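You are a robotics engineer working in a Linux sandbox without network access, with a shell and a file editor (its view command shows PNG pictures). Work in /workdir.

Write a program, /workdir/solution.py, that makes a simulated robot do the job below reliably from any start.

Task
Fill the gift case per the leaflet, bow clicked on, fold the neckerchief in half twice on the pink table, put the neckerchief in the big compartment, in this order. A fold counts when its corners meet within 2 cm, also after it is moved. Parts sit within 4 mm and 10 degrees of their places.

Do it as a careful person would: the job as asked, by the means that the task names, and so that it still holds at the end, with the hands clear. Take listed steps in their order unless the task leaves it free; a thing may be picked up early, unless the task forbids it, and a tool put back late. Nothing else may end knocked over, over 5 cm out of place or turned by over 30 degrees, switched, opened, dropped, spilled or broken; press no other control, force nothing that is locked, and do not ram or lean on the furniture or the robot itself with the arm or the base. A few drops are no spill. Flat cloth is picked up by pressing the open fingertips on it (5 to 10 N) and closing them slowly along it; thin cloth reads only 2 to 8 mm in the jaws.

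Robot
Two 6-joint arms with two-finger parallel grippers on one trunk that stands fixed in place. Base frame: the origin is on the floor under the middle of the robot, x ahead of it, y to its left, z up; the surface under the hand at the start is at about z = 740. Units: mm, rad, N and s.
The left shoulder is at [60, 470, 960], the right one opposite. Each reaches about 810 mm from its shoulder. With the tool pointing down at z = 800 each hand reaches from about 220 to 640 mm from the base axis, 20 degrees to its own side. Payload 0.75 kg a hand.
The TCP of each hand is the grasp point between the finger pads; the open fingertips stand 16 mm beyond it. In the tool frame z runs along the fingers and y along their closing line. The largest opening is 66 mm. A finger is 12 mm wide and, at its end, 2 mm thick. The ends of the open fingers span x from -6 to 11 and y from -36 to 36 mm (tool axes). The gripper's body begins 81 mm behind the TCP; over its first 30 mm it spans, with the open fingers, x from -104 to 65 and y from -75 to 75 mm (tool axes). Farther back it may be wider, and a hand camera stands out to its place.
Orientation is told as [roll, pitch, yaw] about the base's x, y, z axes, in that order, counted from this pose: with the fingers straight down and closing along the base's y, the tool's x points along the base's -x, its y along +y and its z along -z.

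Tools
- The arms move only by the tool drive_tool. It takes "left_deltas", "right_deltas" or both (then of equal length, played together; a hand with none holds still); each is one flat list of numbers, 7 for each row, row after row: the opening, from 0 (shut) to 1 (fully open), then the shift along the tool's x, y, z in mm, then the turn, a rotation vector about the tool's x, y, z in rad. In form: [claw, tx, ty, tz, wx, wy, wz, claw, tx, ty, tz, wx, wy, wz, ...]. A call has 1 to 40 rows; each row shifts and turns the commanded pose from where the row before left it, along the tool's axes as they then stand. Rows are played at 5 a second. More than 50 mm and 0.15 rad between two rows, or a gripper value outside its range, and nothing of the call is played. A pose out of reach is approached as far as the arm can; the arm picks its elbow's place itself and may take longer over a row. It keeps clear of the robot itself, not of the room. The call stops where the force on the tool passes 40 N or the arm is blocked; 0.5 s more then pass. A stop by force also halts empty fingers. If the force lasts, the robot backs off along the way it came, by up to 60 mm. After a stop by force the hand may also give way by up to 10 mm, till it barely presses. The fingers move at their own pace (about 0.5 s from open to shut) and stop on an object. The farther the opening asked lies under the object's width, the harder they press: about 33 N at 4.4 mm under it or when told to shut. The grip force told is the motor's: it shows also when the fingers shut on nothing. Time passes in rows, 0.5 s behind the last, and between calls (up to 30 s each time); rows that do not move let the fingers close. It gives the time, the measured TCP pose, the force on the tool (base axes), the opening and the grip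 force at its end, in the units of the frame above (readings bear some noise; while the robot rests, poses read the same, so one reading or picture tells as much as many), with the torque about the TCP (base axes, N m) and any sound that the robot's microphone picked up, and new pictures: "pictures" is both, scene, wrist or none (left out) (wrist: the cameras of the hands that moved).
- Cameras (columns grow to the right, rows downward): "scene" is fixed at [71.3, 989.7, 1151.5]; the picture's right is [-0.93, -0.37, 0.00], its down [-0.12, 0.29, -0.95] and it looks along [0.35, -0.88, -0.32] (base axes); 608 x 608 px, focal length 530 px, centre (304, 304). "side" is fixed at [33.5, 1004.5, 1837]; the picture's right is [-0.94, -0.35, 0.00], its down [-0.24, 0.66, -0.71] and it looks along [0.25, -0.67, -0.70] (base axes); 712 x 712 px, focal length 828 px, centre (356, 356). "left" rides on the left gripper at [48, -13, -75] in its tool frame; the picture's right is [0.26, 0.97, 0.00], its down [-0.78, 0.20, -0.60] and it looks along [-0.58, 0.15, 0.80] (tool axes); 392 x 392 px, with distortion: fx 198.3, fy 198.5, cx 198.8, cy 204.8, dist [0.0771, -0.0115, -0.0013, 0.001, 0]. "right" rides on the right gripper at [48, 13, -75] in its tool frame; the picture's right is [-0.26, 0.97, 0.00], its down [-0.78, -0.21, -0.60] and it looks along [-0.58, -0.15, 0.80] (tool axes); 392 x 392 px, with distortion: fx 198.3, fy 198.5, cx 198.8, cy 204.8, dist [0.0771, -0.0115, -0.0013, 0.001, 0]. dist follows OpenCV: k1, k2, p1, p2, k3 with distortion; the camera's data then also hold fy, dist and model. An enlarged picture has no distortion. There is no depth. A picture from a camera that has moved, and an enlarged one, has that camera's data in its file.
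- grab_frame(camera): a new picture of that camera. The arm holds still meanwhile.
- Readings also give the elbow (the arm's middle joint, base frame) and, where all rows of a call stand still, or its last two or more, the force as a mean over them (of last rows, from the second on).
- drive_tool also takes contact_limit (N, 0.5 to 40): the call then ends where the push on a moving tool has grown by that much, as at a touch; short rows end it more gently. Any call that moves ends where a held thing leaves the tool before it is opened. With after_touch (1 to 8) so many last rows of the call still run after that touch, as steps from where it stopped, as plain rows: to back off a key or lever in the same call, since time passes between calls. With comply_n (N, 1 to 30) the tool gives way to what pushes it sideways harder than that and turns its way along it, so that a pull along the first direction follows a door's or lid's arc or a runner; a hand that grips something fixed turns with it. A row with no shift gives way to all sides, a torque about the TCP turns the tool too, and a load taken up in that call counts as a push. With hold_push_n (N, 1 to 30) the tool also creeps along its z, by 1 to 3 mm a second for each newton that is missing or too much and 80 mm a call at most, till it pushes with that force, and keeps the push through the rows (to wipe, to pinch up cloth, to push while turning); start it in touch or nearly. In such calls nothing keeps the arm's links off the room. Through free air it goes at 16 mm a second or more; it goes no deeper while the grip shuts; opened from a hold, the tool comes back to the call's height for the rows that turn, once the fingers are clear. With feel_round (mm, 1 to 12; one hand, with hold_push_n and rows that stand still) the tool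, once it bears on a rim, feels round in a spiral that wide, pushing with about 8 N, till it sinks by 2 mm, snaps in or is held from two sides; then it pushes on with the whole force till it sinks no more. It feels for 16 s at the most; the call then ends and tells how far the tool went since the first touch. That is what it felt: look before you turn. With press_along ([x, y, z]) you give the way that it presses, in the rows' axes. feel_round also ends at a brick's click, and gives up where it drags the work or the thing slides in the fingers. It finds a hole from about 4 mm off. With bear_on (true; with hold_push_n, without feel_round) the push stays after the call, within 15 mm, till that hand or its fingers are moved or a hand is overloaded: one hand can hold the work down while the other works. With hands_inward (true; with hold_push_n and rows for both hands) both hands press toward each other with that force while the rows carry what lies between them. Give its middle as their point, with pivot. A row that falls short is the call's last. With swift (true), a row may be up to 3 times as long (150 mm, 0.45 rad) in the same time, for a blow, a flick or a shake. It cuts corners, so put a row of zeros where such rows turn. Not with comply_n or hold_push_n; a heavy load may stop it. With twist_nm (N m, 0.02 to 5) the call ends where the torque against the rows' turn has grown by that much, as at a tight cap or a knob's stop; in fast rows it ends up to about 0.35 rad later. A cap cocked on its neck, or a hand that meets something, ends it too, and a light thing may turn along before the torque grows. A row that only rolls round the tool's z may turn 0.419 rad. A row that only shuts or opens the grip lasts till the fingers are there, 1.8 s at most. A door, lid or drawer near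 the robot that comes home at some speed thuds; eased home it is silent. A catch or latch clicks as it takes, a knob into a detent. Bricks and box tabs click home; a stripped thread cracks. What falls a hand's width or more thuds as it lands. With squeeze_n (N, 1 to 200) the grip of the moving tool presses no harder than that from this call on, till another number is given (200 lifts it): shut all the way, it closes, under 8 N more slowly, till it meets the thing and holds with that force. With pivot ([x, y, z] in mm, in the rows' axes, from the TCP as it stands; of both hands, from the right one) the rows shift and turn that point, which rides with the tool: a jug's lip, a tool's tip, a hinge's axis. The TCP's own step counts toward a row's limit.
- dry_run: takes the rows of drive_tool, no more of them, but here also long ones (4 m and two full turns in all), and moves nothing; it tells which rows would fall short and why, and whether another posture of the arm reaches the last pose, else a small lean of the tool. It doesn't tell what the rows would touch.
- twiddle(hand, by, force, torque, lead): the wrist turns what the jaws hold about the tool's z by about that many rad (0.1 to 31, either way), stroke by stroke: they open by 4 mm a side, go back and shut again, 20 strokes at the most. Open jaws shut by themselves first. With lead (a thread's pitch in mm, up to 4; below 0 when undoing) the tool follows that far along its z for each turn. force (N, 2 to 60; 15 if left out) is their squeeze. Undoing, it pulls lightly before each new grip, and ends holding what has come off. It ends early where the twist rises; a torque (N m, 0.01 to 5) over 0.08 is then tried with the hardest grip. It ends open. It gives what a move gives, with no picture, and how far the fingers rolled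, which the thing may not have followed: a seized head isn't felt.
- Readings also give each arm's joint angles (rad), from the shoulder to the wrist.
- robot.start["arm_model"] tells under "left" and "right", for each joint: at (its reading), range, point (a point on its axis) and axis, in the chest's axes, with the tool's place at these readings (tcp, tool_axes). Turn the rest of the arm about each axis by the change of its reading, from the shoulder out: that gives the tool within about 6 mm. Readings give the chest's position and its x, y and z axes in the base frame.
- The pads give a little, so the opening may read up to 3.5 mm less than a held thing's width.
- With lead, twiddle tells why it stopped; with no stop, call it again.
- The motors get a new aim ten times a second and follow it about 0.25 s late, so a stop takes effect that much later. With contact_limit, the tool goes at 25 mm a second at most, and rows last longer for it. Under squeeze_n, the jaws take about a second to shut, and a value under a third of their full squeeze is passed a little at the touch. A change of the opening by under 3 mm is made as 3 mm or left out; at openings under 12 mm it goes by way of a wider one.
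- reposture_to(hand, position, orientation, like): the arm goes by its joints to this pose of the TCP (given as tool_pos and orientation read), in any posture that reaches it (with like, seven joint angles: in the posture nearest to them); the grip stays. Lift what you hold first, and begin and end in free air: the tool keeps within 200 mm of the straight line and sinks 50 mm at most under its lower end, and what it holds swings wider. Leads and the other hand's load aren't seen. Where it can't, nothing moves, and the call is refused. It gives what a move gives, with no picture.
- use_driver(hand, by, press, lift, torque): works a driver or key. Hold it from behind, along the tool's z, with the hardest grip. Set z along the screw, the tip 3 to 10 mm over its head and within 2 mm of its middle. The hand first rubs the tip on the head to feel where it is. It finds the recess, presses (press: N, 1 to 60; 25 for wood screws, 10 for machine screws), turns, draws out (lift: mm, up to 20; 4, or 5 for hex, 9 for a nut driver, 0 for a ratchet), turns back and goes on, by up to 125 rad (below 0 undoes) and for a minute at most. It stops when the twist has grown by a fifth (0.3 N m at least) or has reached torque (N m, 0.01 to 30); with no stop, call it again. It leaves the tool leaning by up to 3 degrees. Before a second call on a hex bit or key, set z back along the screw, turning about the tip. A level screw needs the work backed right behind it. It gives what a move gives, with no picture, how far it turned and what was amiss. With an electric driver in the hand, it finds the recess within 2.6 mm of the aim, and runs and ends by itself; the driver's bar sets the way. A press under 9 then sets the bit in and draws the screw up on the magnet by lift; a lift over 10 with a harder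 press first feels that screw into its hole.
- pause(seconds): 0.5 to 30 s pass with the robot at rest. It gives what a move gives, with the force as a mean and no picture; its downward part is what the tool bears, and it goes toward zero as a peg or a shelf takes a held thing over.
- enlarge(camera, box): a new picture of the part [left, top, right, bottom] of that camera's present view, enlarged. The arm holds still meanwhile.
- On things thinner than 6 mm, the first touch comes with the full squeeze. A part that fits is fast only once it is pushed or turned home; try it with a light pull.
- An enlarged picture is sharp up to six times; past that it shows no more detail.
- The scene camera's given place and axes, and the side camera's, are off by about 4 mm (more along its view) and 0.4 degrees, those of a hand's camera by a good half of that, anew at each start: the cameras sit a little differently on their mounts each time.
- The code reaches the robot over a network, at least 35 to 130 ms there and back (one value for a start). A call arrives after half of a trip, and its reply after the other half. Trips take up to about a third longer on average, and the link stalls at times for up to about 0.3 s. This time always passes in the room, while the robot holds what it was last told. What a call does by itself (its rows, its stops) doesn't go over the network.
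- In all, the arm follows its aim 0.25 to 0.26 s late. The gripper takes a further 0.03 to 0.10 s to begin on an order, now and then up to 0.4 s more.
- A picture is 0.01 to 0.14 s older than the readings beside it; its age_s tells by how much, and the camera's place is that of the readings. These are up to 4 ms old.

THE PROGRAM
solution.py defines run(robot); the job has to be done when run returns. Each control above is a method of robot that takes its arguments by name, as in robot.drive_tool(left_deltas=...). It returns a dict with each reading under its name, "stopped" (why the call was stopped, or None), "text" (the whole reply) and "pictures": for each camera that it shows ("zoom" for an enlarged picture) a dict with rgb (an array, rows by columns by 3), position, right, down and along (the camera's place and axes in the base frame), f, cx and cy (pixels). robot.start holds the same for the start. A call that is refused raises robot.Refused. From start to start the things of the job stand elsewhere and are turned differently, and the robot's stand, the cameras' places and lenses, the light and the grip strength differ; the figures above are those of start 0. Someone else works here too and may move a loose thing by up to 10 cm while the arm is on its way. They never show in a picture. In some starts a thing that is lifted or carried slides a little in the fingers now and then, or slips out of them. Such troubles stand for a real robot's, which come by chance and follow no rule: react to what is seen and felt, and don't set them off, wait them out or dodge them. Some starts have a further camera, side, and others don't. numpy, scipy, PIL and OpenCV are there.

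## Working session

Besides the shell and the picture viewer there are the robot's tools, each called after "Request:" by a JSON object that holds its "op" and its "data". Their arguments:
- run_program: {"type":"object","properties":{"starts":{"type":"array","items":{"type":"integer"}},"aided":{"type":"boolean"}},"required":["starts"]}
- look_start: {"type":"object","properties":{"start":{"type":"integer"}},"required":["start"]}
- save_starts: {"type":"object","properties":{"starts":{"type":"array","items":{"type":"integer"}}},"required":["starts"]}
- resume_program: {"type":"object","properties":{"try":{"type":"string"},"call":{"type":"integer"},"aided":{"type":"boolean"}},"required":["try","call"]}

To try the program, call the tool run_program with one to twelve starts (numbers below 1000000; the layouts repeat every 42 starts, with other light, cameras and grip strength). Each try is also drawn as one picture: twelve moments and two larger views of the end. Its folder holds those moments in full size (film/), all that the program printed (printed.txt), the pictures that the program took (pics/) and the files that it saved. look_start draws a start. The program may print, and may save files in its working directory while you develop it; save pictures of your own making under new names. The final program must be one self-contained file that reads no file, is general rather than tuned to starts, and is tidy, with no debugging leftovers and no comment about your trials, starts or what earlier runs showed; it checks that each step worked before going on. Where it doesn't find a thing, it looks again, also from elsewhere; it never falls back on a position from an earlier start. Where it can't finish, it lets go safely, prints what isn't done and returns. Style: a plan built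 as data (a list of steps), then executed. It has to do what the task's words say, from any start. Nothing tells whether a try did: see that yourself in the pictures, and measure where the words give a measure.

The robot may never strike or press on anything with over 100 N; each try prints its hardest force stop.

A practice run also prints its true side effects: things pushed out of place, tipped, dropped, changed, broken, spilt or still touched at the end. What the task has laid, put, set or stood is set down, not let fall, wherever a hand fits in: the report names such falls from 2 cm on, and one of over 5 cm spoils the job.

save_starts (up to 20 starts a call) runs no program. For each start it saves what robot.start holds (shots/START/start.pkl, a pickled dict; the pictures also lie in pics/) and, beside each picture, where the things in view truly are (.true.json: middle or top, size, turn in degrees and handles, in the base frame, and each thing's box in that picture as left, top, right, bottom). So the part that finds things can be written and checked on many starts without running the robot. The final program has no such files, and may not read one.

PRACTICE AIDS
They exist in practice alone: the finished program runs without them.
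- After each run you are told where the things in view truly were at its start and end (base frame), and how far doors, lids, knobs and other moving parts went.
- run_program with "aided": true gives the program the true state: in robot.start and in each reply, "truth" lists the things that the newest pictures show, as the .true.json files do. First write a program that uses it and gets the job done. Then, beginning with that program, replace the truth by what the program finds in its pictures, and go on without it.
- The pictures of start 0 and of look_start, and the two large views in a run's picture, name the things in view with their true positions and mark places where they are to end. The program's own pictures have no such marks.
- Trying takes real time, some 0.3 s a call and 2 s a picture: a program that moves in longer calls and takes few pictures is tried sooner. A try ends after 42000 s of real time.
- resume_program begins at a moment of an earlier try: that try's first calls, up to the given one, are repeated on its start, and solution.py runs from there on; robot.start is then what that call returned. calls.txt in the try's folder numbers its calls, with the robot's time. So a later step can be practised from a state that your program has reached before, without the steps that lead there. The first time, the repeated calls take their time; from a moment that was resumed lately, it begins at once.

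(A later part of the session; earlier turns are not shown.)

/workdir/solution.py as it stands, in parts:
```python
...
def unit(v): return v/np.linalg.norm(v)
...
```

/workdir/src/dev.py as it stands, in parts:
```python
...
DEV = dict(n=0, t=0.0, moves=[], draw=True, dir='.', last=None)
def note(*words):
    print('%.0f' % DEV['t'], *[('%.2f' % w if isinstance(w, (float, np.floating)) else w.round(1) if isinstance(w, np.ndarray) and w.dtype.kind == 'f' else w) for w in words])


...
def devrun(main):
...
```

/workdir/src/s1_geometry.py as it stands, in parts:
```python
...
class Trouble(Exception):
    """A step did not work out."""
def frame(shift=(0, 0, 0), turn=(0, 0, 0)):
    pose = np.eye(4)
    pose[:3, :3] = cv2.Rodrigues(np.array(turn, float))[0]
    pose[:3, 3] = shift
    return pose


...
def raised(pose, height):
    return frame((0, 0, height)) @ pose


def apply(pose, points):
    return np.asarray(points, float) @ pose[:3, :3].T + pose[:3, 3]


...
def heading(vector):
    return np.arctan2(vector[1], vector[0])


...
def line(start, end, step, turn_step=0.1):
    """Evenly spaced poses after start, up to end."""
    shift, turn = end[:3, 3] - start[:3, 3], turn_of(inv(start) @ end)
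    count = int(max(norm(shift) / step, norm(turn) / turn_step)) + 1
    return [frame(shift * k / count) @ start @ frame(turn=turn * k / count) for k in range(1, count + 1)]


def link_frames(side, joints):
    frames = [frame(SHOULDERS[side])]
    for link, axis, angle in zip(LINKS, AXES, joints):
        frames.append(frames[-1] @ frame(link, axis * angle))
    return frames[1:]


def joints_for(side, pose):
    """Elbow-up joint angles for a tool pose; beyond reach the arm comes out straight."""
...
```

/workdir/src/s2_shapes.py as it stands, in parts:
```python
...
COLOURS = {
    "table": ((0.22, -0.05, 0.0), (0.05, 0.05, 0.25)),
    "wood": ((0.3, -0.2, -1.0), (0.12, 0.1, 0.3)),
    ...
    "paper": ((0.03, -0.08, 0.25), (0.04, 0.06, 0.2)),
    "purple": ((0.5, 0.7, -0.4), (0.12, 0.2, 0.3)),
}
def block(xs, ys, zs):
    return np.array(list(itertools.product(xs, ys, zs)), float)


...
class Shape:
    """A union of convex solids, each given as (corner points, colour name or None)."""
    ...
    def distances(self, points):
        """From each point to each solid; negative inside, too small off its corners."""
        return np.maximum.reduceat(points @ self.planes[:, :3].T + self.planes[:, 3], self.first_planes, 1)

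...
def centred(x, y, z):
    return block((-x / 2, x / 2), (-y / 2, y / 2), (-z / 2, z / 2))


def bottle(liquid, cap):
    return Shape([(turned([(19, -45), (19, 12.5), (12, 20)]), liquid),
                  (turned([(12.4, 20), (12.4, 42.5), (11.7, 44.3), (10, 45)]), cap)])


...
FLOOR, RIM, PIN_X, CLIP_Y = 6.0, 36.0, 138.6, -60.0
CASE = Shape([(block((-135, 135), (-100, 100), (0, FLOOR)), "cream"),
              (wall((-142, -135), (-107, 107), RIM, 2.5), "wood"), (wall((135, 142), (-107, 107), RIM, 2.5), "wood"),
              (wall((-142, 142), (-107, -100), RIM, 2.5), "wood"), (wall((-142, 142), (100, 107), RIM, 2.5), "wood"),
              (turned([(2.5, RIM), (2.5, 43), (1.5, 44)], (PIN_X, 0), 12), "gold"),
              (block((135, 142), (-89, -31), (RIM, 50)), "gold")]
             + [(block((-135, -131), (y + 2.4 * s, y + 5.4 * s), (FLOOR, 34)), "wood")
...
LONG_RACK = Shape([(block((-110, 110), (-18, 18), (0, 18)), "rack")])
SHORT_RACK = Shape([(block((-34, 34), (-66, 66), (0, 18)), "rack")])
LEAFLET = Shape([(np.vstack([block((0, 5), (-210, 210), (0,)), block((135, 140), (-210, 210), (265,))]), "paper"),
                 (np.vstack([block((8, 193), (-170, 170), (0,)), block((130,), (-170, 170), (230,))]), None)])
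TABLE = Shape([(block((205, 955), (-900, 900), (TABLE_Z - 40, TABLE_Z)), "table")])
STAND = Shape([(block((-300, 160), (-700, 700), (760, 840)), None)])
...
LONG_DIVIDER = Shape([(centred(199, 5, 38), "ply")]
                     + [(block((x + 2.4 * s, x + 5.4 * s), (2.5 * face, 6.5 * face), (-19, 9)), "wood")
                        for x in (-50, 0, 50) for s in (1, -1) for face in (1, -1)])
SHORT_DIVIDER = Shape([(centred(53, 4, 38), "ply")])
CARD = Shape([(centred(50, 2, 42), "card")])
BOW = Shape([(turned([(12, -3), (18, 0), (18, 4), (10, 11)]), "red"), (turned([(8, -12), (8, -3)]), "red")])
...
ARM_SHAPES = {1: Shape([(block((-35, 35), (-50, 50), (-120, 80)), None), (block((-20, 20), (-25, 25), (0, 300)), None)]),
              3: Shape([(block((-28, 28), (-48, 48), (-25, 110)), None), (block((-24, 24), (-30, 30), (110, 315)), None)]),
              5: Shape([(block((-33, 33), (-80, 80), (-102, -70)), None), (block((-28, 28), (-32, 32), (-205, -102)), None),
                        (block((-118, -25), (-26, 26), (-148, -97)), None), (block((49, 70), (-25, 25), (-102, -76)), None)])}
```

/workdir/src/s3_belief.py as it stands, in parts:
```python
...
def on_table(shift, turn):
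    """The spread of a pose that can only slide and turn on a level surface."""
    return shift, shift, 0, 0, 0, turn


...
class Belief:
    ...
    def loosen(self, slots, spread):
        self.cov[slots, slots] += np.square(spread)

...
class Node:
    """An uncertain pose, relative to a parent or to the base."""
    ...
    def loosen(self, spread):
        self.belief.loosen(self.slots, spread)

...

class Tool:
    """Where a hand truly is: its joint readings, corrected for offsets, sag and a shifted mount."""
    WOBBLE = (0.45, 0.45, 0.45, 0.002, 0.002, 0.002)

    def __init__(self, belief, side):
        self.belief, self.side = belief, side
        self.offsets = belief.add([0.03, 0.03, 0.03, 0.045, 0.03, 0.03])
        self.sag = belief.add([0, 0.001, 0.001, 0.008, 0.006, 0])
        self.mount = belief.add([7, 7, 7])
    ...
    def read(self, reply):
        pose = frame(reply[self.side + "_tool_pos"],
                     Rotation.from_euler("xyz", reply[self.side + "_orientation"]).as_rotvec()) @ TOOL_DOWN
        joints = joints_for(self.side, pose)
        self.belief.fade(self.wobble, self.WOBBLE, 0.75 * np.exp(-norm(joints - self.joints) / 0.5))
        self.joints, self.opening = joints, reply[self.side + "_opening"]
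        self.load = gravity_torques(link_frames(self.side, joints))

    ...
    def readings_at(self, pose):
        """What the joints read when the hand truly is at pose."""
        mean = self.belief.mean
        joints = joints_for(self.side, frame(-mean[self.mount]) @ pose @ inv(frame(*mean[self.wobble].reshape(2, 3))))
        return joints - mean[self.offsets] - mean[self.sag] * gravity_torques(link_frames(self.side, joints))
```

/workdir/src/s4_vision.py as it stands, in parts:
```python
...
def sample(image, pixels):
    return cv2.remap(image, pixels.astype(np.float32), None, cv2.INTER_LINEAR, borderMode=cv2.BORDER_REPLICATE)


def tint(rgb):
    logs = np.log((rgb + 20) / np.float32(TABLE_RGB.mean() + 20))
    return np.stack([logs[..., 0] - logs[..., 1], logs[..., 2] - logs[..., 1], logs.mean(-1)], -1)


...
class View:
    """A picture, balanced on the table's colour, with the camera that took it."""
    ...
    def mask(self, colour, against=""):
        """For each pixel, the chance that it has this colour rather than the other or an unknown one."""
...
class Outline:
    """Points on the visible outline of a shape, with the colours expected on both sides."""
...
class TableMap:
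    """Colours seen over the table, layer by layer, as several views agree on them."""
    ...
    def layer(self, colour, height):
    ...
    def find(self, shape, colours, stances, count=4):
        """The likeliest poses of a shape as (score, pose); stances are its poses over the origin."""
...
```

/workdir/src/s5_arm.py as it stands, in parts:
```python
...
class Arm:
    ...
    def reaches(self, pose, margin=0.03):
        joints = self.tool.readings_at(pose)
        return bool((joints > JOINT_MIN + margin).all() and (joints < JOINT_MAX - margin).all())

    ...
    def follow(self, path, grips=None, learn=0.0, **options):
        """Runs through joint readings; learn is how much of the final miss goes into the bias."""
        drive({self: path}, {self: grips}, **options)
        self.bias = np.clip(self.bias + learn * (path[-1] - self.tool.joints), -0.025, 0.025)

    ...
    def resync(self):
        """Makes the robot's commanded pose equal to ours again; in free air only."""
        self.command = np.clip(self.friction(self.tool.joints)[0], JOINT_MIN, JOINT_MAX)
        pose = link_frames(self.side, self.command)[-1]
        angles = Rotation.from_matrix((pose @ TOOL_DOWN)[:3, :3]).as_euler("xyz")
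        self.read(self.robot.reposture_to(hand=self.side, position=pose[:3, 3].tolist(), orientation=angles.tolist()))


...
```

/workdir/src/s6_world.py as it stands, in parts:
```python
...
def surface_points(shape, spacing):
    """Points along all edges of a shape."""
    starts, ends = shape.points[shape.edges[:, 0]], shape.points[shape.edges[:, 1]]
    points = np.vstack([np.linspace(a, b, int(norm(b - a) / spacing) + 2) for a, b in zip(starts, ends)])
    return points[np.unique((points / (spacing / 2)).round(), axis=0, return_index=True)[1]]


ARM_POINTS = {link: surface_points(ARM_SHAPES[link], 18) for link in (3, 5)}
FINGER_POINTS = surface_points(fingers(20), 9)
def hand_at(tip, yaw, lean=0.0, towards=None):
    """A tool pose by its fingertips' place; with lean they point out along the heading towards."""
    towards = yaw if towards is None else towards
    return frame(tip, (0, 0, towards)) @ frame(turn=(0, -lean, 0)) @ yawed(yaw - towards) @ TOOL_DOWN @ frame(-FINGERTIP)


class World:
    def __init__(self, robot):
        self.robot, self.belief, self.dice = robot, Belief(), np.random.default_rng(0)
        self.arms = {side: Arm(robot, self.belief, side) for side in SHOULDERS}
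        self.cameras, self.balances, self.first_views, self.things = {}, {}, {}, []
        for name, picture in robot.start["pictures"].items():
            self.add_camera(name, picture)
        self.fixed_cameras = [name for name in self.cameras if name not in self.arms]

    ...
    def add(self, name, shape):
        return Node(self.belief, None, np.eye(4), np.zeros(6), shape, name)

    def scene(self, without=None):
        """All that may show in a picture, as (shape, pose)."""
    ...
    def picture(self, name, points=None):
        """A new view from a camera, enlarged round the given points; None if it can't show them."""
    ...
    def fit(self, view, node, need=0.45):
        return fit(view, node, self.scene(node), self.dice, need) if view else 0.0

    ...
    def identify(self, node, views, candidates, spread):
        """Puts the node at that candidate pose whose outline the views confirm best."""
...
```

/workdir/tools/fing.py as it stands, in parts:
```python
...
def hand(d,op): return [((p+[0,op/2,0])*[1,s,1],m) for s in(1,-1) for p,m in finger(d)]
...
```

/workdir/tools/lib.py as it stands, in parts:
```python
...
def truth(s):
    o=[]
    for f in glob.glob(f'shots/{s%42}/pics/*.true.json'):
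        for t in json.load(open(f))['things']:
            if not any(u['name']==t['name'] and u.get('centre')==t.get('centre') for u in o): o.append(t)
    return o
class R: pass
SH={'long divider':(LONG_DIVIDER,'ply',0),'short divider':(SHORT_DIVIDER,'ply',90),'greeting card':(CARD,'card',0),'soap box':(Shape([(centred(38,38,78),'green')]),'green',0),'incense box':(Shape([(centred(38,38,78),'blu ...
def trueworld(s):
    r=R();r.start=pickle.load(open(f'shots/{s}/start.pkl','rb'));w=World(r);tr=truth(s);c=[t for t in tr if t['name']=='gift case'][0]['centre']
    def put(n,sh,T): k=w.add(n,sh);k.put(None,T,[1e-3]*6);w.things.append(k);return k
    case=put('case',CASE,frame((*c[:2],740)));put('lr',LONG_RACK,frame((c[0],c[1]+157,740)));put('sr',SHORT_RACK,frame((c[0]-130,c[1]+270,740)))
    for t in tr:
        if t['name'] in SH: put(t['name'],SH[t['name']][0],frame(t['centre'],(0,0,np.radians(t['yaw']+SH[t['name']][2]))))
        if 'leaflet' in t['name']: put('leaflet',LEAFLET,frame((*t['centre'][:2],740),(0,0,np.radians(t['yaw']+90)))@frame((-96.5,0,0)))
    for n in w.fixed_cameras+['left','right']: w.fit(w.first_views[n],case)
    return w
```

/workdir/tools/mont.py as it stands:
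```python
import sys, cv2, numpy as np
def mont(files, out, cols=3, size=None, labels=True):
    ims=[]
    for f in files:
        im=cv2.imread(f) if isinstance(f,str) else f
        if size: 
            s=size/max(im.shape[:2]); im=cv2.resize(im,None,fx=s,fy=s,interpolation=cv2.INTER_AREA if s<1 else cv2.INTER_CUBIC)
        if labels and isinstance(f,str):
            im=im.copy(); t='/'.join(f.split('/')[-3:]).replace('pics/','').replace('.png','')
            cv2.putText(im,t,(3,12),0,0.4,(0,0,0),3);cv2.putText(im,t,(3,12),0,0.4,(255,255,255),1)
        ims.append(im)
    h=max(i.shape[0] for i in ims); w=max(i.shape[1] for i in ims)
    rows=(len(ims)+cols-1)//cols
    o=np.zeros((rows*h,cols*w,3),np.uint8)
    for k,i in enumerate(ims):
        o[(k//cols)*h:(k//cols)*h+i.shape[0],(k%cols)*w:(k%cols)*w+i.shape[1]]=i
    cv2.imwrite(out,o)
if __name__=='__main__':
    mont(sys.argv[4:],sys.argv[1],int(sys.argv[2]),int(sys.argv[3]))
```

View /workdir/tmp/a.png

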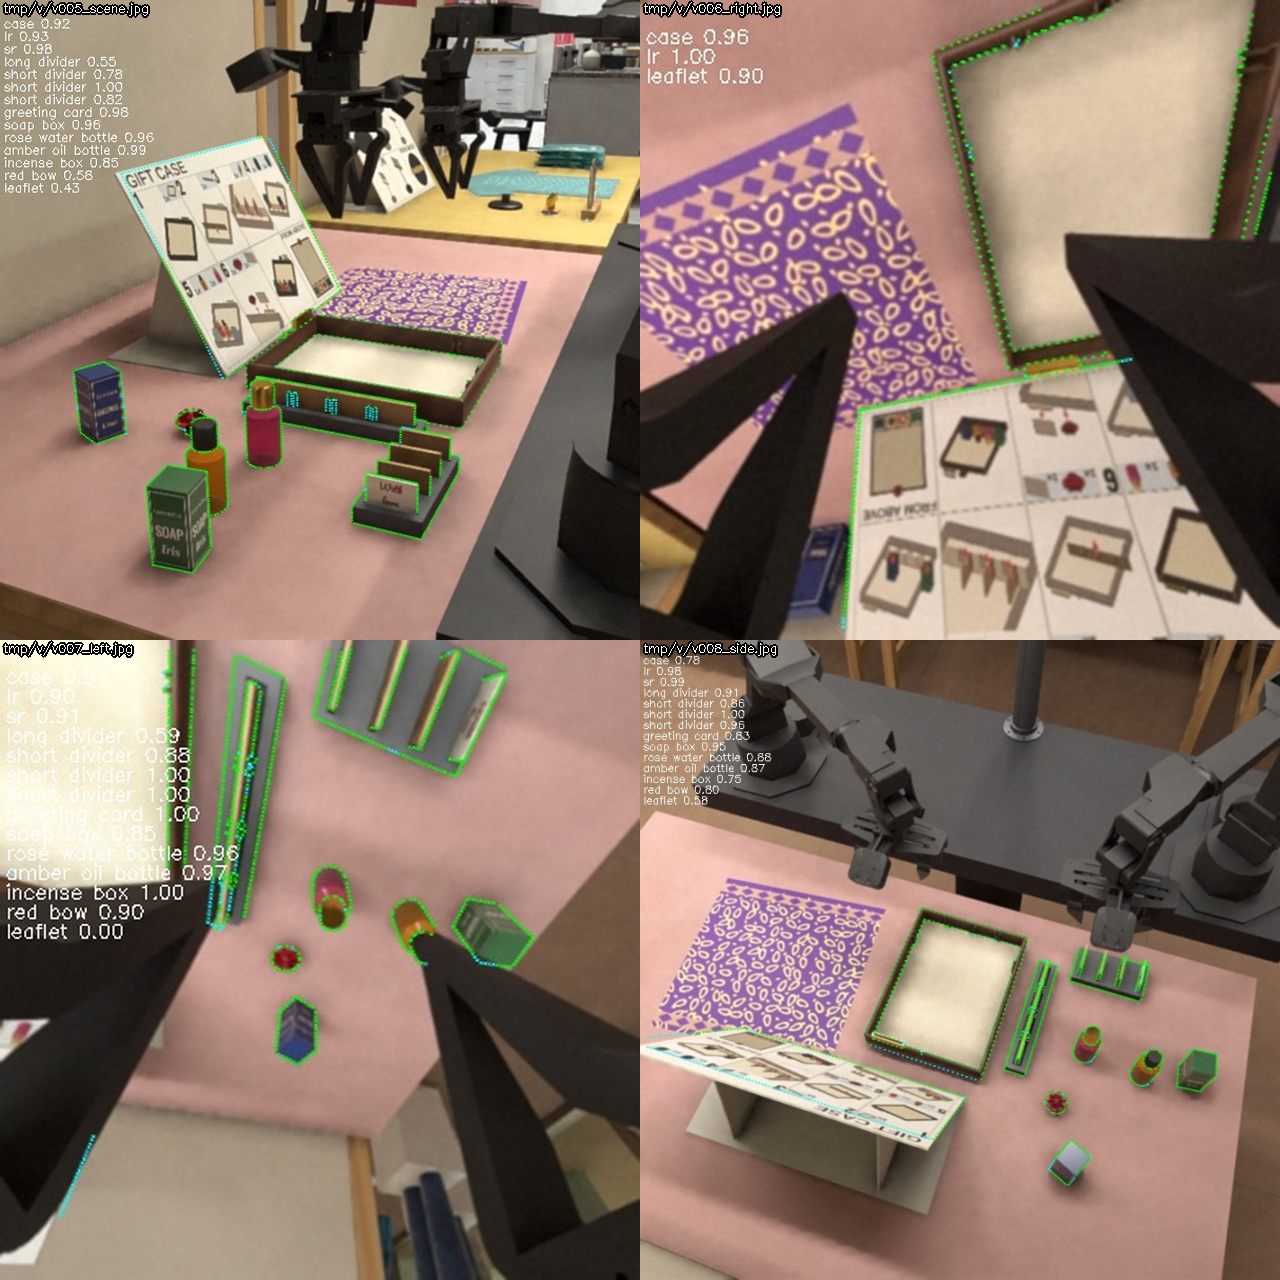

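```bash
cd /workdir && python3 - <<'E'
import re
s=open('src/s2_shapes.py').read()
a=s.index('    "table": ((');b=s.index('    "purple"')
s=s[:a]+'''    "table": ((0.23, -0.06, -0.08), (0.04, 0.04, 0.25)),
    "wood": ((0.28, -0.2, -1.0), (0.06, 0.05, 0.22)),
    "cream": ((0.05, -0.12, 0.18), (0.035, 0.04, 0.2)),
    "gold": ((0.29, -0.7, -0.55), (0.08, 0.14, 0.35)),
    "rack": ((0.04, -0.01, -0.72), (0.06, 0.035, 0.35)),
    "ply": ((0.24, -0.34, -0.4), (0.05, 0.055, 0.4)),
    "card": ((0.12, -0.11, -0.25), (0.07, 0.04, 0.28)),
    "black": ((0.09, -0.06, -1.28), (0.06, 0.04, 0.25)),
    "green": ((-0.22, -0.28, -0.6), (0.16, 0.08, 0.3)),
    "blue": ((-0.04, 0.32, -0.75), (0.14, 0.14, 0.3)),
    "rose": ((0.9, 0.25, -0.62), (0.2, 0.09, 0.25)),
    "amber": ((0.47, -0.92, -0.7), (0.1, 0.22, 0.25)),
    "red": ((1.08, 0.1, -0.95), (0.28, 0.08, 0.35)),
    "paper": ((0.05, -0.07, 0.18), (0.04, 0.045, 0.2)),
'''+s[b:]
s=s.replace('''[(block((x + 2.4 * s, x + 5.4 * s), (2.5 * face, 6.5 * face), (-19, 9)), "wood")
                        for x in (-50, 0, 50) for s in (1, -1) for face in (1, -1)])''','''[(block((x - 5.4, x + 5.4), (2.5 * face, 6.5 * face), (-19, 9)), "wood")
                        for x in (-50, 0, 50) for face in (1, -1)])''').replace('block((135, 140)','block((122, 127)').replace('block((130,)','block((118,)')
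open('src/s2_shapes.py','w').write(s)
s=open('src/s3_belief.py').read()
s=s.replace('''class Tool:''','''class Frozen:
    """A pose that stays as it was when a picture was taken."""

    def __init__(self, node):
        self.belief, self.name, self.anchor = node.belief, node.name, node.pose()

    def pose(self):
        return self.anchor

    def motions(self):
        return np.zeros((6, len(self.belief.mean)))


class Tool:''')
open('src/s3_belief.py','w').write(s)
E
cat > src/s7_routes.py <<'E'


# ---------------------------------------------------------------------------------------------
# Finding a way
# ---------------------------------------------------------------------------------------------

class Room:
    """What one arm has to keep clear of."""

    def __init__(self, world, arm, ignore=()):
        self.arm = arm
        solids = [(TABLE, np.eye(4)), (STAND, np.eye(4))]
        solids += [(node.shape, node.pose()) for node in world.things if node not in ignore and node is not arm.held]
        for other in world.arms.values():
            if other is not arm:
                frames = other.tool.frames()
                solids += [(shape, frames[link]) for link, shape in [*ARM_SHAPES.items(), (5, other.hand.shape)]]
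        self.solids = [(shape, inv(pose)) for shape, pose in solids]

    def gap(self, points, enough=30.0):
        gap = enough
        for shape, inverse in self.solids:
            local = apply(inverse, points)
            local = local[((local > shape.low - gap) & (local < shape.high + gap)).all(1)]
            if len(local):
                gap = min(gap, shape.distances(local).min())
        return gap

    def arm_gap(self, pose):
        frames = link_frames(self.arm.side, joints_for(self.arm.side, pose))
        return self.gap(np.vstack([apply(frames[link], points) for link, points in ARM_POINTS.items()]))


def finger_points(opening):
    return FINGER_POINTS + np.sign(FINGER_POINTS) * (0, opening / 2 - 10, 0)


def within_reach(arm, pose):
    """The pose, shifted level towards or away from the shoulder as little as it takes."""
    outwards = unit((pose[:3, 3] - LINKS[5, 2] * pose[:3, 2] - SHOULDERS[arm.side]) * (1, 1, 0))
    for shift in sorted(range(-400, 200, 5), key=abs):
        if arm.reaches(frame(outwards * shift) @ pose):
            return frame(outwards * shift) @ pose
    raise Trouble("out of reach")


def upright_hand(arm, tip, yaw, margin=0.08):
    """The least leaning pose that brings the fingertips there."""
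    for lean in np.arange(0, 1.15, 0.04):
        pose = hand_at(tip, yaw, lean, heading(tip - SHOULDERS[arm.side]))
        if arm.reaches(pose, margin):
            return pose
    return None


def route(arm, goal, load, height, tuck):
    """Poses that lift the load to the height, swing it over, tucked in by so many mm, and lower it."""
    def lifted(pose):
        return raised(pose, max(0, TABLE_Z + height - apply(pose, load)[:, 2].min()))

    start = arm.pose()
    ends = [within_reach(arm, lifted(pose)) for pose in (start, goal)]
    first, last = (joints_for(arm.side, pose) for pose in ends)
    count = int(max(norm(ends[1][:3, 3] - ends[0][:3, 3]) / 35, abs(last - first).max() / 0.13, tuck / 12)) + 1
    swing = []
    for share in np.arange(1, count) / count:
        pose = link_frames(arm.side, first + (last - first) * share)[-1]
        inwards = unit((SHOULDERS[arm.side] - pose[:3, 3]) * (1, 1, 0))
        swing.append(within_reach(arm, lifted(frame(inwards * tuck * np.sin(np.pi * share)) @ pose)))
    return line(start, ends[0], 22) + swing + ends[1:] + line(ends[1], goal, 18)


def travel(world, arm, goal):
    """Takes the hand to the goal, over and round whatever is in the way."""
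    room, load = Room(world, arm), finger_points(max(arm.grip, arm.tool.opening))
    if arm.held:
        load = np.r_[load, apply(arm.held.local(), surface_points(arm.held.shape, 12))]

    def clearance(pose):
        return min(room.gap(apply(pose, load)), room.arm_gap(pose))

    wanted, routes = min(14, clearance(arm.pose()) - 1, clearance(goal) - 1), []
    for tuck, height in itertools.product((0, 70, 140), (62, 90, 118, 170)):
        poses = route(arm, goal, load, height, tuck)
        routes.append((min(map(clearance, poses)), poses))
        if routes[-1][0] >= wanted:
            break
    gap, poses = max(routes, key=lambda entry: entry[0])
    if gap < min(wanted, 3) - 2:
        raise Trouble("no free way for the arm")
    arm.follow([arm.tool.readings_at(pose) for pose in poses])


def park(world, arm):
    rest = hand_at(SHOULDERS[arm.side] * (1, 1.25, 1) + (250, 0, 0), 0)
    if norm(arm.pose()[:3, 3] - rest[:3, 3]) > 60:
        travel(world, arm, rest)


def make_way(world, arm):
    for other in world.arms.values():
        if other is not arm:
            park(world, other)
E
cat > src/s8_parts.py <<'E'


# ---------------------------------------------------------------------------------------------
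# The parts and how they are found
# ---------------------------------------------------------------------------------------------

QUARTER = np.pi / 2


def spins(count, span=2 * np.pi):
    return np.arange(count) * span / count


class Kind:
    """A sort of part.  It is held across its y axis, with the fingertips at the height grip_z."""

    def __init__(self, name, shape, colour, symmetry, width, grip_z, squeeze):
        self.name, self.shape, self.colour, self.symmetry = name, shape, colour, symmetry
        self.width, self.grip_z, self.squeeze = width, grip_z, squeeze
        self.standing = frame((0, 0, -shape.low[2])), spins(1 if symmetry > 4 else 36 // symmetry, 2 * np.pi / symmetry)


LONG = Kind("long divider", LONG_DIVIDER, "ply", 2, 5, 11, 30)
SHORT = Kind("short divider", SHORT_DIVIDER, "ply", 2, 4, 2, 30)
GREETING = Kind("greeting card", CARD, "card", 2, 2, 5, 30)
SOAP = Kind("soap box", Shape([(centred(38, 38, 78), "green")]), "green", 4, 38, 17, 10)
INCENSE = Kind("incense box", Shape([(centred(38, 38, 78), "blue")]), "blue", 4, 38, 17, 10)
ROSE = Kind("rose water bottle", bottle("rose", "gold"), "rose", 24, 24.8, 25, 20)
AMBER = Kind("amber oil bottle", bottle("amber", "black"), "amber", 24, 24.8, 25, 20)
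RIBBON = Kind("red bow", BOW, "red", 24, 38, -5, 20)


def look_round(world, arm):
    """Views of this arm's half of the table; the case and the fingers in them calibrate the arm."""
    sign, case, views = np.sign(SHOULDERS[arm.side][1]), world.case.pose(), []
    make_way(world, arm)
    arm.grip = FULL_OPENING
    for x, y, z, yaw in ((-50, 40, 930, -0.2), (40, 210, 980, -1.6), (50, 420, 990, -1.5), (-60, 260, 980, 0.4)):
        travel(world, arm, within_reach(arm, hand_at((case[0, 3] + x, case[1, 3] + sign * y, z), sign * yaw)))
        view = world.picture(arm.side)
        for node in [world.case, arm.hand] + world.racks:
            world.fit(view, node)
        view.camera = Frozen(view.camera)
        views.append(view)
    return views


def find_case(world):
    views = [world.first_views[name] for name in world.fixed_cameras + list(world.arms)]
    world.case = world.add("gift case", CASE)
    facing_leaflet = [(np.eye(4), np.radians(np.arange(-80, 81, 10)))]
    for _ in range(2):
        if world.identify(world.case, views, TableMap(views).find(CASE, ["cream"], facing_leaflet, 2), on_table(20, 0.12)):
            return
        for arm in world.arms.values():
            park(world, arm)
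        views = [world.picture(name) for name in world.fixed_cameras + list(world.arms)]
    raise Trouble("the gift case is not to be seen")


def slots(world, kind):
    """The rack slots that a part of this kind can stand in."""
    racks = {LONG: (LONG_RACK, [0]), SHORT: (SHORT_RACK, [-54, -18, 18, 54]), GREETING: (SHORT_RACK, [-54, -18, 18, 54])}
    shape, offsets = racks.get(kind, (None, []))
    return [rack.pose() @ frame((0, y, FLOOR - kind.shape.low[2]))
            for rack in world.racks if rack.shape is shape for y in offsets]


def colour_share(world, views, part, pose):
    """How much of the part's colour shows where it would be seen at that pose."""
    seen = []
    for view in views:
        outline = Outline(view, part.shape, pose, world.scene(part), 60)
        if len(outline):
            inside = outline.pixels - 1.8 * outline.normals
            seen += list(sample(view.mask(part.kind.colour, "table"), inside[None])[0])
    return np.sum(seen) / (len(seen) + 10)


def find_part(world, part, table):
    """Searches the racks and the whole table top."""
    kind = part.kind
    taken = [other.pose()[:3, 3] for other in world.parts if other is not part and other in world.things]
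    racked = [(colour_share(world, table.views, part, pose) - 0.2, pose) for pose in slots(world, kind)]
    racked = [(score, pose) for score, pose in racked if all(norm(pose[:3, 3] - place) > 15 for place in taken)]
    if racked and world.identify(part, table.views, [max(racked, key=lambda entry: entry[0])], on_table(1, 0.01)):
        return True
    loose = [(score, pose) for score, pose in table.find(kind.shape, [kind.colour], [kind.standing])
             if all(norm(pose[:2, 3] - place[:2]) > 20 for place in taken)]
    return world.identify(part, table.views, loose, on_table(5, 0.3 if kind.symmetry == 4 else 0.08))


def survey(world):
    for arm in world.arms.values():
        arm.resync()
    find_case(world)
    views = [world.first_views[name] for name in world.fixed_cameras]
    for side in ("right", "left"):
        views += look_round(world, world.arms[side])
    views[:len(world.fixed_cameras)] = [world.picture(name) for name in world.fixed_cameras]
    keep(world, views)  # DEV
    take_stock(world, views)


def take_stock(world, views):
    table = TableMap(views)
    for name, shape, colour, yaws, spread in (("leaflet", LEAFLET, "paper", np.radians(np.arange(-40, 41, 8)), 15),
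                                              ("short rack", SHORT_RACK, "rack", spins(18, np.pi), 6),
                                              ("long rack", LONG_RACK, "rack", spins(18, np.pi), 6)):
        node = world.add(name, shape)
        if not world.identify(node, views, table.find(shape, [colour], [(np.eye(4), yaws)]), on_table(spread, 0.08)):
            note("MISSING", name)  # DEV
            continue
        if colour == "rack":
            world.racks.append(node)
        node.loosen(on_table(0.5, 0.003))
    for kind in (SOAP, INCENSE, ROSE, AMBER, RIBBON, SHORT, SHORT, SHORT, GREETING, LONG):
        part = world.add(kind.name, kind.shape)
        part.kind, part.place = kind, None
        world.parts.append(part)
        find_part(world, part, table)
    compare(world)  # DEV
E
sed -i 's/self.cameras, self.balances, self.first_views, self.things = {}, {}, {}, \[\]/self.cameras, self.balances, self.first_views = {}, {}, {}\n        self.case, self.racks, self.parts, self.things = None, [], [], []/' src/s6_world.py
cat >> src/dev.py <<'E'


def keep(world, views, name='survey'):
    pickle.dump(dict(views=[(np.clip(v.rgb, 0, 400).astype(np.float16), v.focal, v.centre, v.distortion, v.pose, v.camera.name) for v in views], case=world.case.pose(),
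                     arms={s: (a.tool.joints, a.tool.opening) for s, a in world.arms.items()}, mean=world.belief.mean, cov=world.belief.cov, truth=DEV.get('truth')), open(name + '.pkl', 'wb'))


def compare(world, names=None):
    tr = DEV.get('truth') or []
    c = [t for t in tr if t['name'] == 'gift case']
    if not c:
        return
    M = frame((*c[0]['centre'][:2], 740), (0, 0, np.radians(c[0]['yaw'] + 90))) @ inv(world.case.pose())
    out = []
    for p in world.things:
        T = M @ p.pose()
        ts = [t for t in tr if t['name'] == p.name]
        if names and p.name not in names:
            continue
        if ts:
            t = min(ts, key=lambda t: norm(T[:3, 3] - t['centre']))
            n = 360 / getattr(getattr(p, 'kind', None), 'symmetry', 4)
            out.append('%s %s %.0f' % (p.name[:5], (T[:3, 3] - t['centre']).round(1), 0 if n < 20 else (np.degrees(heading(T[:, 0])) - t['yaw'] + 45) % 90 - 45))
        else:
            out.append('%s @%s %.0f' % (p.name[:7], T[:3, 3].round(), np.degrees(heading(T[:, 0]))))
    note('ERR', '; '.join(out), 'MISSING', [p.name for p in world.parts if p not in world.things])
E
cat > tools/b.sh <<'E'
# build dev solution with a main from stdin
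cat src/s*.py src/dev.py > solution.py; cat >> solution.py; echo 'run = devrun(main)' >> solution.py; python3 -c "exec(open('solution.py').read())"
E
sh tools/b.sh <<'E'
def main(robot):
    world=World(robot);survey(world)
    for a in world.arms.values():
        m=world.belief.mean;t=a.tool;note(a.side,np.degrees(m[t.offsets]),np.degrees(m[t.sag]),m[t.mount],m[world.cameras[a.side].slots])
E
```

```text
(no output)
```

Request:
{"op": "run_program", "data": {"starts": [0,1,10,13], "aided": true}}

```text
start 0: the program ran to its end; ended at 42 s after 22 calls; force stops 0; side effects: none; picture: runs/015_start0/film.png
truly, at the start (base frame, mm): long divider middle [478.0, 289.0, 759.0], turned 167.0 degrees; short divider middle [285.0, 333.0, 765.0], turned -90.0 degrees; short divider middle [285.0, 297.0, 765.0], turned -90.0 degrees; short divider middle [285.0, 261.0, 765.0], turned -90.0 degrees; greeting card middle [285.0, 369.0, 767.0], turned 0.0 degrees; soap box middle [436.0, 408.0, 779.0], turned 125.0 degrees; rose water bottle middle [622.0, 142.0, 785.0], turned 11.0 degrees; amber oil bottle middle [340.0, 460.0, 785.0], turned 117.0 degrees; incense box middle [641.0, 432.0, 779.0], turned -112.0 degrees; red bow middle [688.0, 268.0, 752.0], turned 171.0 degrees; neckerchief middle [443.0, -317.0, 740.0], its own corners [[266.0, -155.0, 740.0], [281.0, -494.0, 740.0], [620.0, -479.0, 740.0], [605.0, -140.0, 740.0]], 100% lying open; pink table top [580.0, -70.0, 740.0], turned -90.0 degrees; big compartment top [447.0, 45.0, 746.0], turned -90.0 degrees; gift case middle [415.0, 45.0, 765.0], turned -90.0 degrees
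truly, at the end (base frame, mm): long divider middle [478.0, 289.0, 759.0], turned 167.0 degrees; short divider middle [285.0, 333.0, 765.0], turned -90.0 degrees; short divider middle [285.0, 297.0, 765.0], turned -90.0 degrees; short divider middle [285.0, 261.0, 765.0], turned -90.0 degrees; greeting card middle [285.0, 369.0, 767.0], turned 0.0 degrees; soap box middle [436.0, 408.0, 779.0], turned 125.0 degrees; rose water bottle middle [622.0, 142.0, 785.0], turned 11.0 degrees; amber oil bottle middle [340.0, 460.0, 785.0], turned 117.0 degrees; incense box middle [641.0, 432.0, 779.0], turned -112.0 degrees; red bow middle [688.0, 268.0, 752.0], turned 171.0 degrees; neckerchief middle [443.0, -317.0, 740.0], its own corners [[266.0, -155.0, 740.0], [281.0, -494.0, 740.0], [620.0, -479.0, 740.0], [605.0, -140.0, 740.0]], 100% lying open; big compartment top [447.0, 45.0, 746.0], turned -90.0 degrees; gift case middle [415.0, 45.0, 765.0], turned -90.0 degrees

start 1: the program ran to its end; ended at 40 s after 22 calls; force stops 0; side effects: none; picture: runs/015_start1/film.png
truly, at the start (base frame, mm): long divider middle [415.0, 202.0, 765.0], turned 0.0 degrees; short divider middle [285.0, 333.0, 765.0], turned -90.0 degrees; short divider middle [285.0, 297.0, 765.0], turned -90.0 degrees; short divider middle [285.0, 261.0, 765.0], turned -90.0 degrees; greeting card middle [285.0, 369.0, 767.0], turned 0.0 degrees; soap box middle [642.0, 387.0, 779.0], turned -51.0 degrees; rose water bottle middle [327.0, 462.0, 785.0], turned -22.0 degrees; amber oil bottle middle [364.0, 338.0, 785.0], turned 147.0 degrees; incense box middle [543.0, 365.0, 779.0], turned -153.0 degrees; red bow middle [650.0, 154.0, 752.0], turned 178.0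 degrees; neckerchief middle [415.0, -256.0, 740.0], its own corners [[257.0, -75.0, 740.0], [234.0, -414.0, 740.0], [573.0, -437.0, 740.0], [596.0, -98.0, 740.0]], 100% lying open; pink table top [580.0, -70.0, 740.0], turned -90.0 degrees; big compartment top [447.0, 45.0, 746.0], turned -90.0 degrees; gift case middle [415.0, 45.0, 765.0], turned -90.0 degrees
truly, at the end (base frame, mm): long divider middle [415.0, 202.0, 765.0], turned 0.0 degrees; short divider middle [285.0, 333.0, 765.0], turned -90.0 degrees; short divider middle [285.0, 297.0, 765.0], turned -90.0 degrees; short divider middle [285.0, 261.0, 765.0], turned -90.0 degrees; greeting card middle [285.0, 369.0, 767.0], turned 0.0 degrees; soap box middle [642.0, 387.0, 779.0], turned -51.0 degrees; rose water bottle middle [327.0, 462.0, 785.0], turned -22.0 degrees; amber oil bottle middle [364.0, 338.0, 785.0], turned 147.0 degrees; incense box middle [543.0, 365.0, 779.0], turned -153.0 degrees; red bow middle [650.0, 154.0, 752.0], turned 178.0 degrees; neckerchief middle [415.0, -256.0, 740.0], its own corners [[257.0, -75.0, 740.0], [234.0, -414.0, 740.0], [573.0, -437.0, 740.0], [596.0, -98.0, 740.0]], 100% lying open; pink table top [580.0, -70.0, 740.0], turned -90.0 degrees; big compartment top [447.0, 45.0, 746.0], turned -90.0 degrees; gift case middle [415.0, 45.0, 765.0], turned -90.0 degrees

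start 10: the program ran to its end; ended at 41 s after 22 calls; force stops 0; side effects: none; picture: runs/015_start10/film.png
truly, at the start (base frame, mm): long divider middle [415.0, 102.0, 765.0], turned 0.0 degrees; short divider middle [285.0, 233.0, 765.0], turned -90.0 degrees; short divider middle [285.0, 197.0, 765.0], turned -90.0 degrees; short divider middle [285.0, 161.0, 765.0], turned -90.0 degrees; greeting card middle [285.0, 269.0, 767.0], turned 0.0 degrees; soap box middle [464.0, 252.0, 779.0], turned 63.0 degrees; rose water bottle middle [325.0, 328.0, 785.0], turned -10.0 degrees; amber oil bottle middle [576.0, 120.0, 785.0], turned 160.0 degrees; incense box middle [530.0, 369.0, 779.0], turned 25.0 degrees; red bow middle [555.0, 192.0, 752.0], turned -157.0 degrees; neckerchief middle [455.0, -396.0, 740.0], its own corners [[272.0, -240.0, 740.0], [299.0, -579.0, 740.0], [638.0, -552.0, 740.0], [611.0, -213.0, 740.0]], 100% lying open; pink table top [580.0, -170.0, 740.0], turned -90.0 degrees; big compartment top [447.0, -55.0, 746.0], turned -90.0 degrees; gift case middle [415.0, -55.0, 765.0], turned -90.0 degrees
truly, at the end (base frame, mm): long divider middle [415.0, 102.0, 765.0], turned 0.0 degrees; short divider middle [285.0, 233.0, 765.0], turned -90.0 degrees; short divider middle [285.0, 197.0, 765.0], turned -90.0 degrees; short divider middle [285.0, 161.0, 765.0], turned -90.0 degrees; greeting card middle [285.0, 269.0, 767.0], turned 0.0 degrees; soap box middle [464.0, 252.0, 779.0], turned 63.0 degrees; rose water bottle middle [325.0, 328.0, 785.0], turned -10.0 degrees; amber oil bottle middle [576.0, 120.0, 785.0], turned 160.0 degrees; incense box middle [530.0, 369.0, 779.0], turned 25.0 degrees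; red bow middle [555.0, 192.0, 752.0], turned -157.0 degrees; neckerchief middle [455.0, -396.0, 740.0], its own corners [[272.0, -240.0, 740.0], [299.0, -579.0, 740.0], [638.0, -552.0, 740.0], [611.0, -213.0, 740.0]], 100% lying open; big compartment top [447.0, -55.0, 746.0], turned -90.0 degrees; gift case middle [415.0, -55.0, 765.0], turned -90.0 degrees

start 13: the program ran to its end; ended at 40 s after 22 calls; force stops 0; side effects: none; picture: runs/015_start13/film.png
truly, at the start (base frame, mm): long divider middle [415.0, 402.0, 765.0], turned 0.0 degrees; short divider middle [285.0, 533.0, 765.0], turned -90.0 degrees; short divider middle [285.0, 497.0, 765.0], turned -90.0 degrees; short divider middle [285.0, 461.0, 765.0], turned -90.0 degrees; greeting card middle [285.0, 569.0, 767.0], turned 0.0 degrees; soap box middle [598.0, 546.0, 779.0], turned -62.0 degrees; rose water bottle middle [697.0, 503.0, 785.0], turned 34.0 degrees; amber oil bottle middle [260.0, 632.0, 785.0], turned 33.0 degrees; incense box middle [504.0, 476.0, 779.0], turned -95.0 degrees; red bow middle [374.0, 537.0, 752.0], turned -26.0 degrees; neckerchief middle [421.0, -114.0, 740.0], its own corners [[224.0, 24.0, 740.0], [283.0, -311.0, 740.0], [618.0, -252.0, 740.0], [559.0, 83.0, 740.0]], 100% lying open; pink table top [580.0, 130.0, 740.0], turned -90.0 degrees; big compartment top [447.0, 245.0, 746.0], turned -90.0 degrees; gift case middle [415.0, 245.0, 765.0], turned -90.0 degrees
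truly, at the end (base frame, mm): long divider middle [415.0, 402.0, 765.0], turned 0.0 degrees; short divider middle [285.0, 533.0, 765.0], turned -90.0 degrees; short divider middle [285.0, 497.0, 765.0], turned -90.0 degrees; short divider middle [285.0, 461.0, 765.0], turned -90.0 degrees; greeting card middle [285.0, 569.0, 767.0], turned 0.0 degrees; soap box middle [598.0, 546.0, 779.0], turned -62.0 degrees; rose water bottle middle [697.0, 503.0, 785.0], turned 34.0 degrees; amber oil bottle middle [260.0, 632.0, 785.0], turned 33.0 degrees; incense box middle [504.0, 476.0, 779.0], turned -95.0 degrees; red bow middle [374.0, 537.0, 752.0], turned -26.0 degrees; neckerchief middle [421.0, -114.0, 740.0], its own corners [[224.0, 24.0, 740.0], [283.0, -311.0, 740.0], [618.0, -252.0, 740.0], [559.0, 83.0, 740.0]], 100% lying open; big compartment top [447.0, 245.0, 746.0], turned -90.0 degrees; gift case middle [415.0, 245.0, 765.0], turned -90.0 degrees; card clip middle [370.0, -910.0, 765.0], turned -90.0 degrees; price card middle [275.0, -950.0, 778.0], turned -90.0 degrees; sign foot middle [490.0, -930.0, 757.0], turned -90.0 degrees
```

```bash
cd /workdir && cat > tools/o.sh <<'E'
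n=$(ls runs | tail -1 | cut -d_ -f1); for d in runs/${n}_*; do echo == $d; grep -E "$1" $d/out.txt | cut -c1-${2:-400}; grep -A30 Traceback $d/out.txt | tail -8; done
E
sh tools/o.sh 'ERR|MISS|STOP|real|left|right' 700
```

```text
== runs/015_start0
42 MISSING short rack
42 ERR gift  [  0.   0. -25.] 0; leaflet @[680. -21. 740.] -0; long ra @[ 926. -150.  740.] 90; soap  [  488.9 -1246.5     0. ] -35; incen [1.4 2.1 0. ] -0; rose  [ 1.8 -0.5  0. ] 0; amber [-0.3  0.9  0. ] 0; red b [2.5 0.6 0. ] 0; short [658.8 484.5  -6. ] -0; short [634.8 508.5  -6. ] -0; greet [665.6 -50.3  -6. ] 2; long  [365.8 544.7   0. ] 13 MISSING ['short divider']
42 left [ 0.2  2.4 -1.4  0.6 -1.5  2.3] [ 0.  0. -0. -0. -0.  0.] [-6.9  4.6 13.8] [ 5.5  0.8 -2.7  0.  -0.  -0. ]
42 right [ 0.8  0.5  0.4 -2.8 -1.8  0.6] [ 0.  0. -0.  0. -0.  0.] [-1.1  4.   8.7] [-3.7 -1.4  2.7  0.  -0.   0. ]
real 52.679925203323364 cpu 14.025429324
== runs/015_start1
40 MISSING short rack
40 MISSING long rack
40 ERR gift  [  0.   0. -25.] 0; leaflet @[708. -12. 740.] 1; soap  [292.7 433.1   0. ] -40; incen [3.4 7.4 0. ] 1; rose  [1.3 4.  0. ] 0; amber [-0.3  4.8  0. ] 0; red b [3.2 2.5 0. ] 0; short [  619.4 -1120.6    -6. ] -1; short [  643.7 -1097.     -6. ] -1; greet [659.3 -29.1  -6. ] -1; long  [147.9 639.   -6. ] -1 MISSING ['short divider']
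40 left [ 3.   1.5 -1.3 -4.8 -0.2  1.8] [ 0.   0.  -0.  -0.3 -0.   0. ] [-9.5  2.3 13. ] [ 3.2 -1.1 -1.5  0.  -0.  -0. ]
40 right [-1.   1.8 -3.2  0.6  0.8 -0.7] [ 0.   0.1 -0.   0.1  0.   0. ] [-1.5  1.5 10.2] [-0.2  1.6  0.1 -0.   0.   0. ]
real 52.4073371887207 cpu 14.476706429
== runs/015_start10
41 MISSING short rack
41 MISSING long rack
41 ERR gift  [  0.   0. -25.] 0; leaflet @[657.  14. 740.] 7; soap  [-1.6  1.1  0. ] 0; incen [  392.8 -1055.7     0. ] -32; rose  [-4.   3.3  0. ] 0; amber [-0.4  2.3  0. ] 0; red b [-0.8  2.   0. ] 0; short [ 618.3 -998.5   -6. ] -1; short [ 570.6 -998.6   -6. ] 0; short [631.  614.4  -6. ] 0; greet [ 651.3 -647.    -6. ] -0; long  [ 389.  -940.5   -6. ] -2 MISSING []
41 left [ 1.1  0.2  1.6 -2.4 -0.6  1.1] [ 0.   0.1  0.  -0.1  0.   0. ] [ 2.8  4.3 18.4] [ 1.1  0.2  2.9  0.  -0.  -0. ]
41 right [-2.5  2.  -0.3  3.4  0.5 -3.6] [ 0.  -0.  -0.  -0.3  0.2  0. ] [-3.   4.4 15.5] [-5.5  0.1  1.3 -0.   0.   0. ]
real 52.89906859397888 cpu 13.414130783
== runs/015_start13
40 ERR gift  [  0.   0. -25.] 0; leaflet @[691. 195. 740.] -13; short r @[ 854. -787.  740.] 92; long ra @[977. 511. 740.] 87; soap  [334.6 282.    0. ] -28; incen [2.3 0.5 0. ] -2; rose  [2.4 0.4 0. ] 0; amber [4.1 0.2 0. ] 0; red b [2.7 0.2 0. ] 0; short [  -44.1 -1309.9    -6. ] -0; short [-20.3 314.   -6. ] -0; short [ 35.7 313.8  -6. ] -0; greet [  587.  -1355.7     0. ] 2; long  [249.7 443.2  -6. ] -0 MISSING []
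40 left [-1.1  0.7  0.5  4.  -0.1  3. ] [ 0.  0. -0.  0. -0.  0.] [ 1.  -4.3  8.2] [ 0.1  1.3  1.  -0.  -0.  -0. ]
40 right [-2.3  3.4 -3.3  2.6  1.4 -3.2] [ 0.   0.  -0.   0.   0.1  0. ] [-10.7  -0.2  23.9] [ 1.1 -0.5 -3.1  0.   0.   0. ]
real 49.63073492050171 cpu 14.647759001
```

```bash
cd /workdir && cat >> tools/lib.py <<'E'
def loadsurvey(d):
    s=int(d.split('start')[1]);k=pickle.load(open(d+'/survey.pkl','rb'));r=R();r.start=pickle.load(open(f'shots/{s%42}/start.pkl','rb'));w=World(r)
    n=min(len(w.belief.mean),42);w.belief.mean[:n]=k['mean'][:n]
    for a,(q,o) in k['arms'].items(): w.arms[a].tool.joints=q
    w.case=w.add('gift case',CASE);w.case.put(None,k['case'],[0]*6);w.things.append(w.case);V=[]
    for rgb,f,c,dist,T,name in k['views']:
        V.append(View(dict(rgb=rgb.astype(np.float32),f=f[0],fy=f[1],cx=c[0]+.5,cy=c[1]+.5,dist=dist),Frozen(Node(w.belief,None,T,[0]*6,name=name))))
        V[-1].rgb=rgb.astype(np.float32);V[-1].tints=tint(V[-1].rgb)
    DEV['truth']=truth(s);return w,V
E
cat > tmp/c.py <<'E'
exec(open('tools/lib.py').read())
w,V=loadsurvey('runs/015_start1');m=TableMap(V)
mont([cv2.cvtColor((m.layer(c,h)[::-1,::-1]*255).astype(np.uint8),8) for c,h in(('table',1),('rack',14),('ply',30),('green',54),('blue',54),('card',30))],'tmp/a.png',3)
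mont(sorted(glob.glob('runs/015_start1/v*jpg'))[4:12],'tmp/b.png',4,330)
E
python3 tmp/c.py
```

```text
(no output)
```

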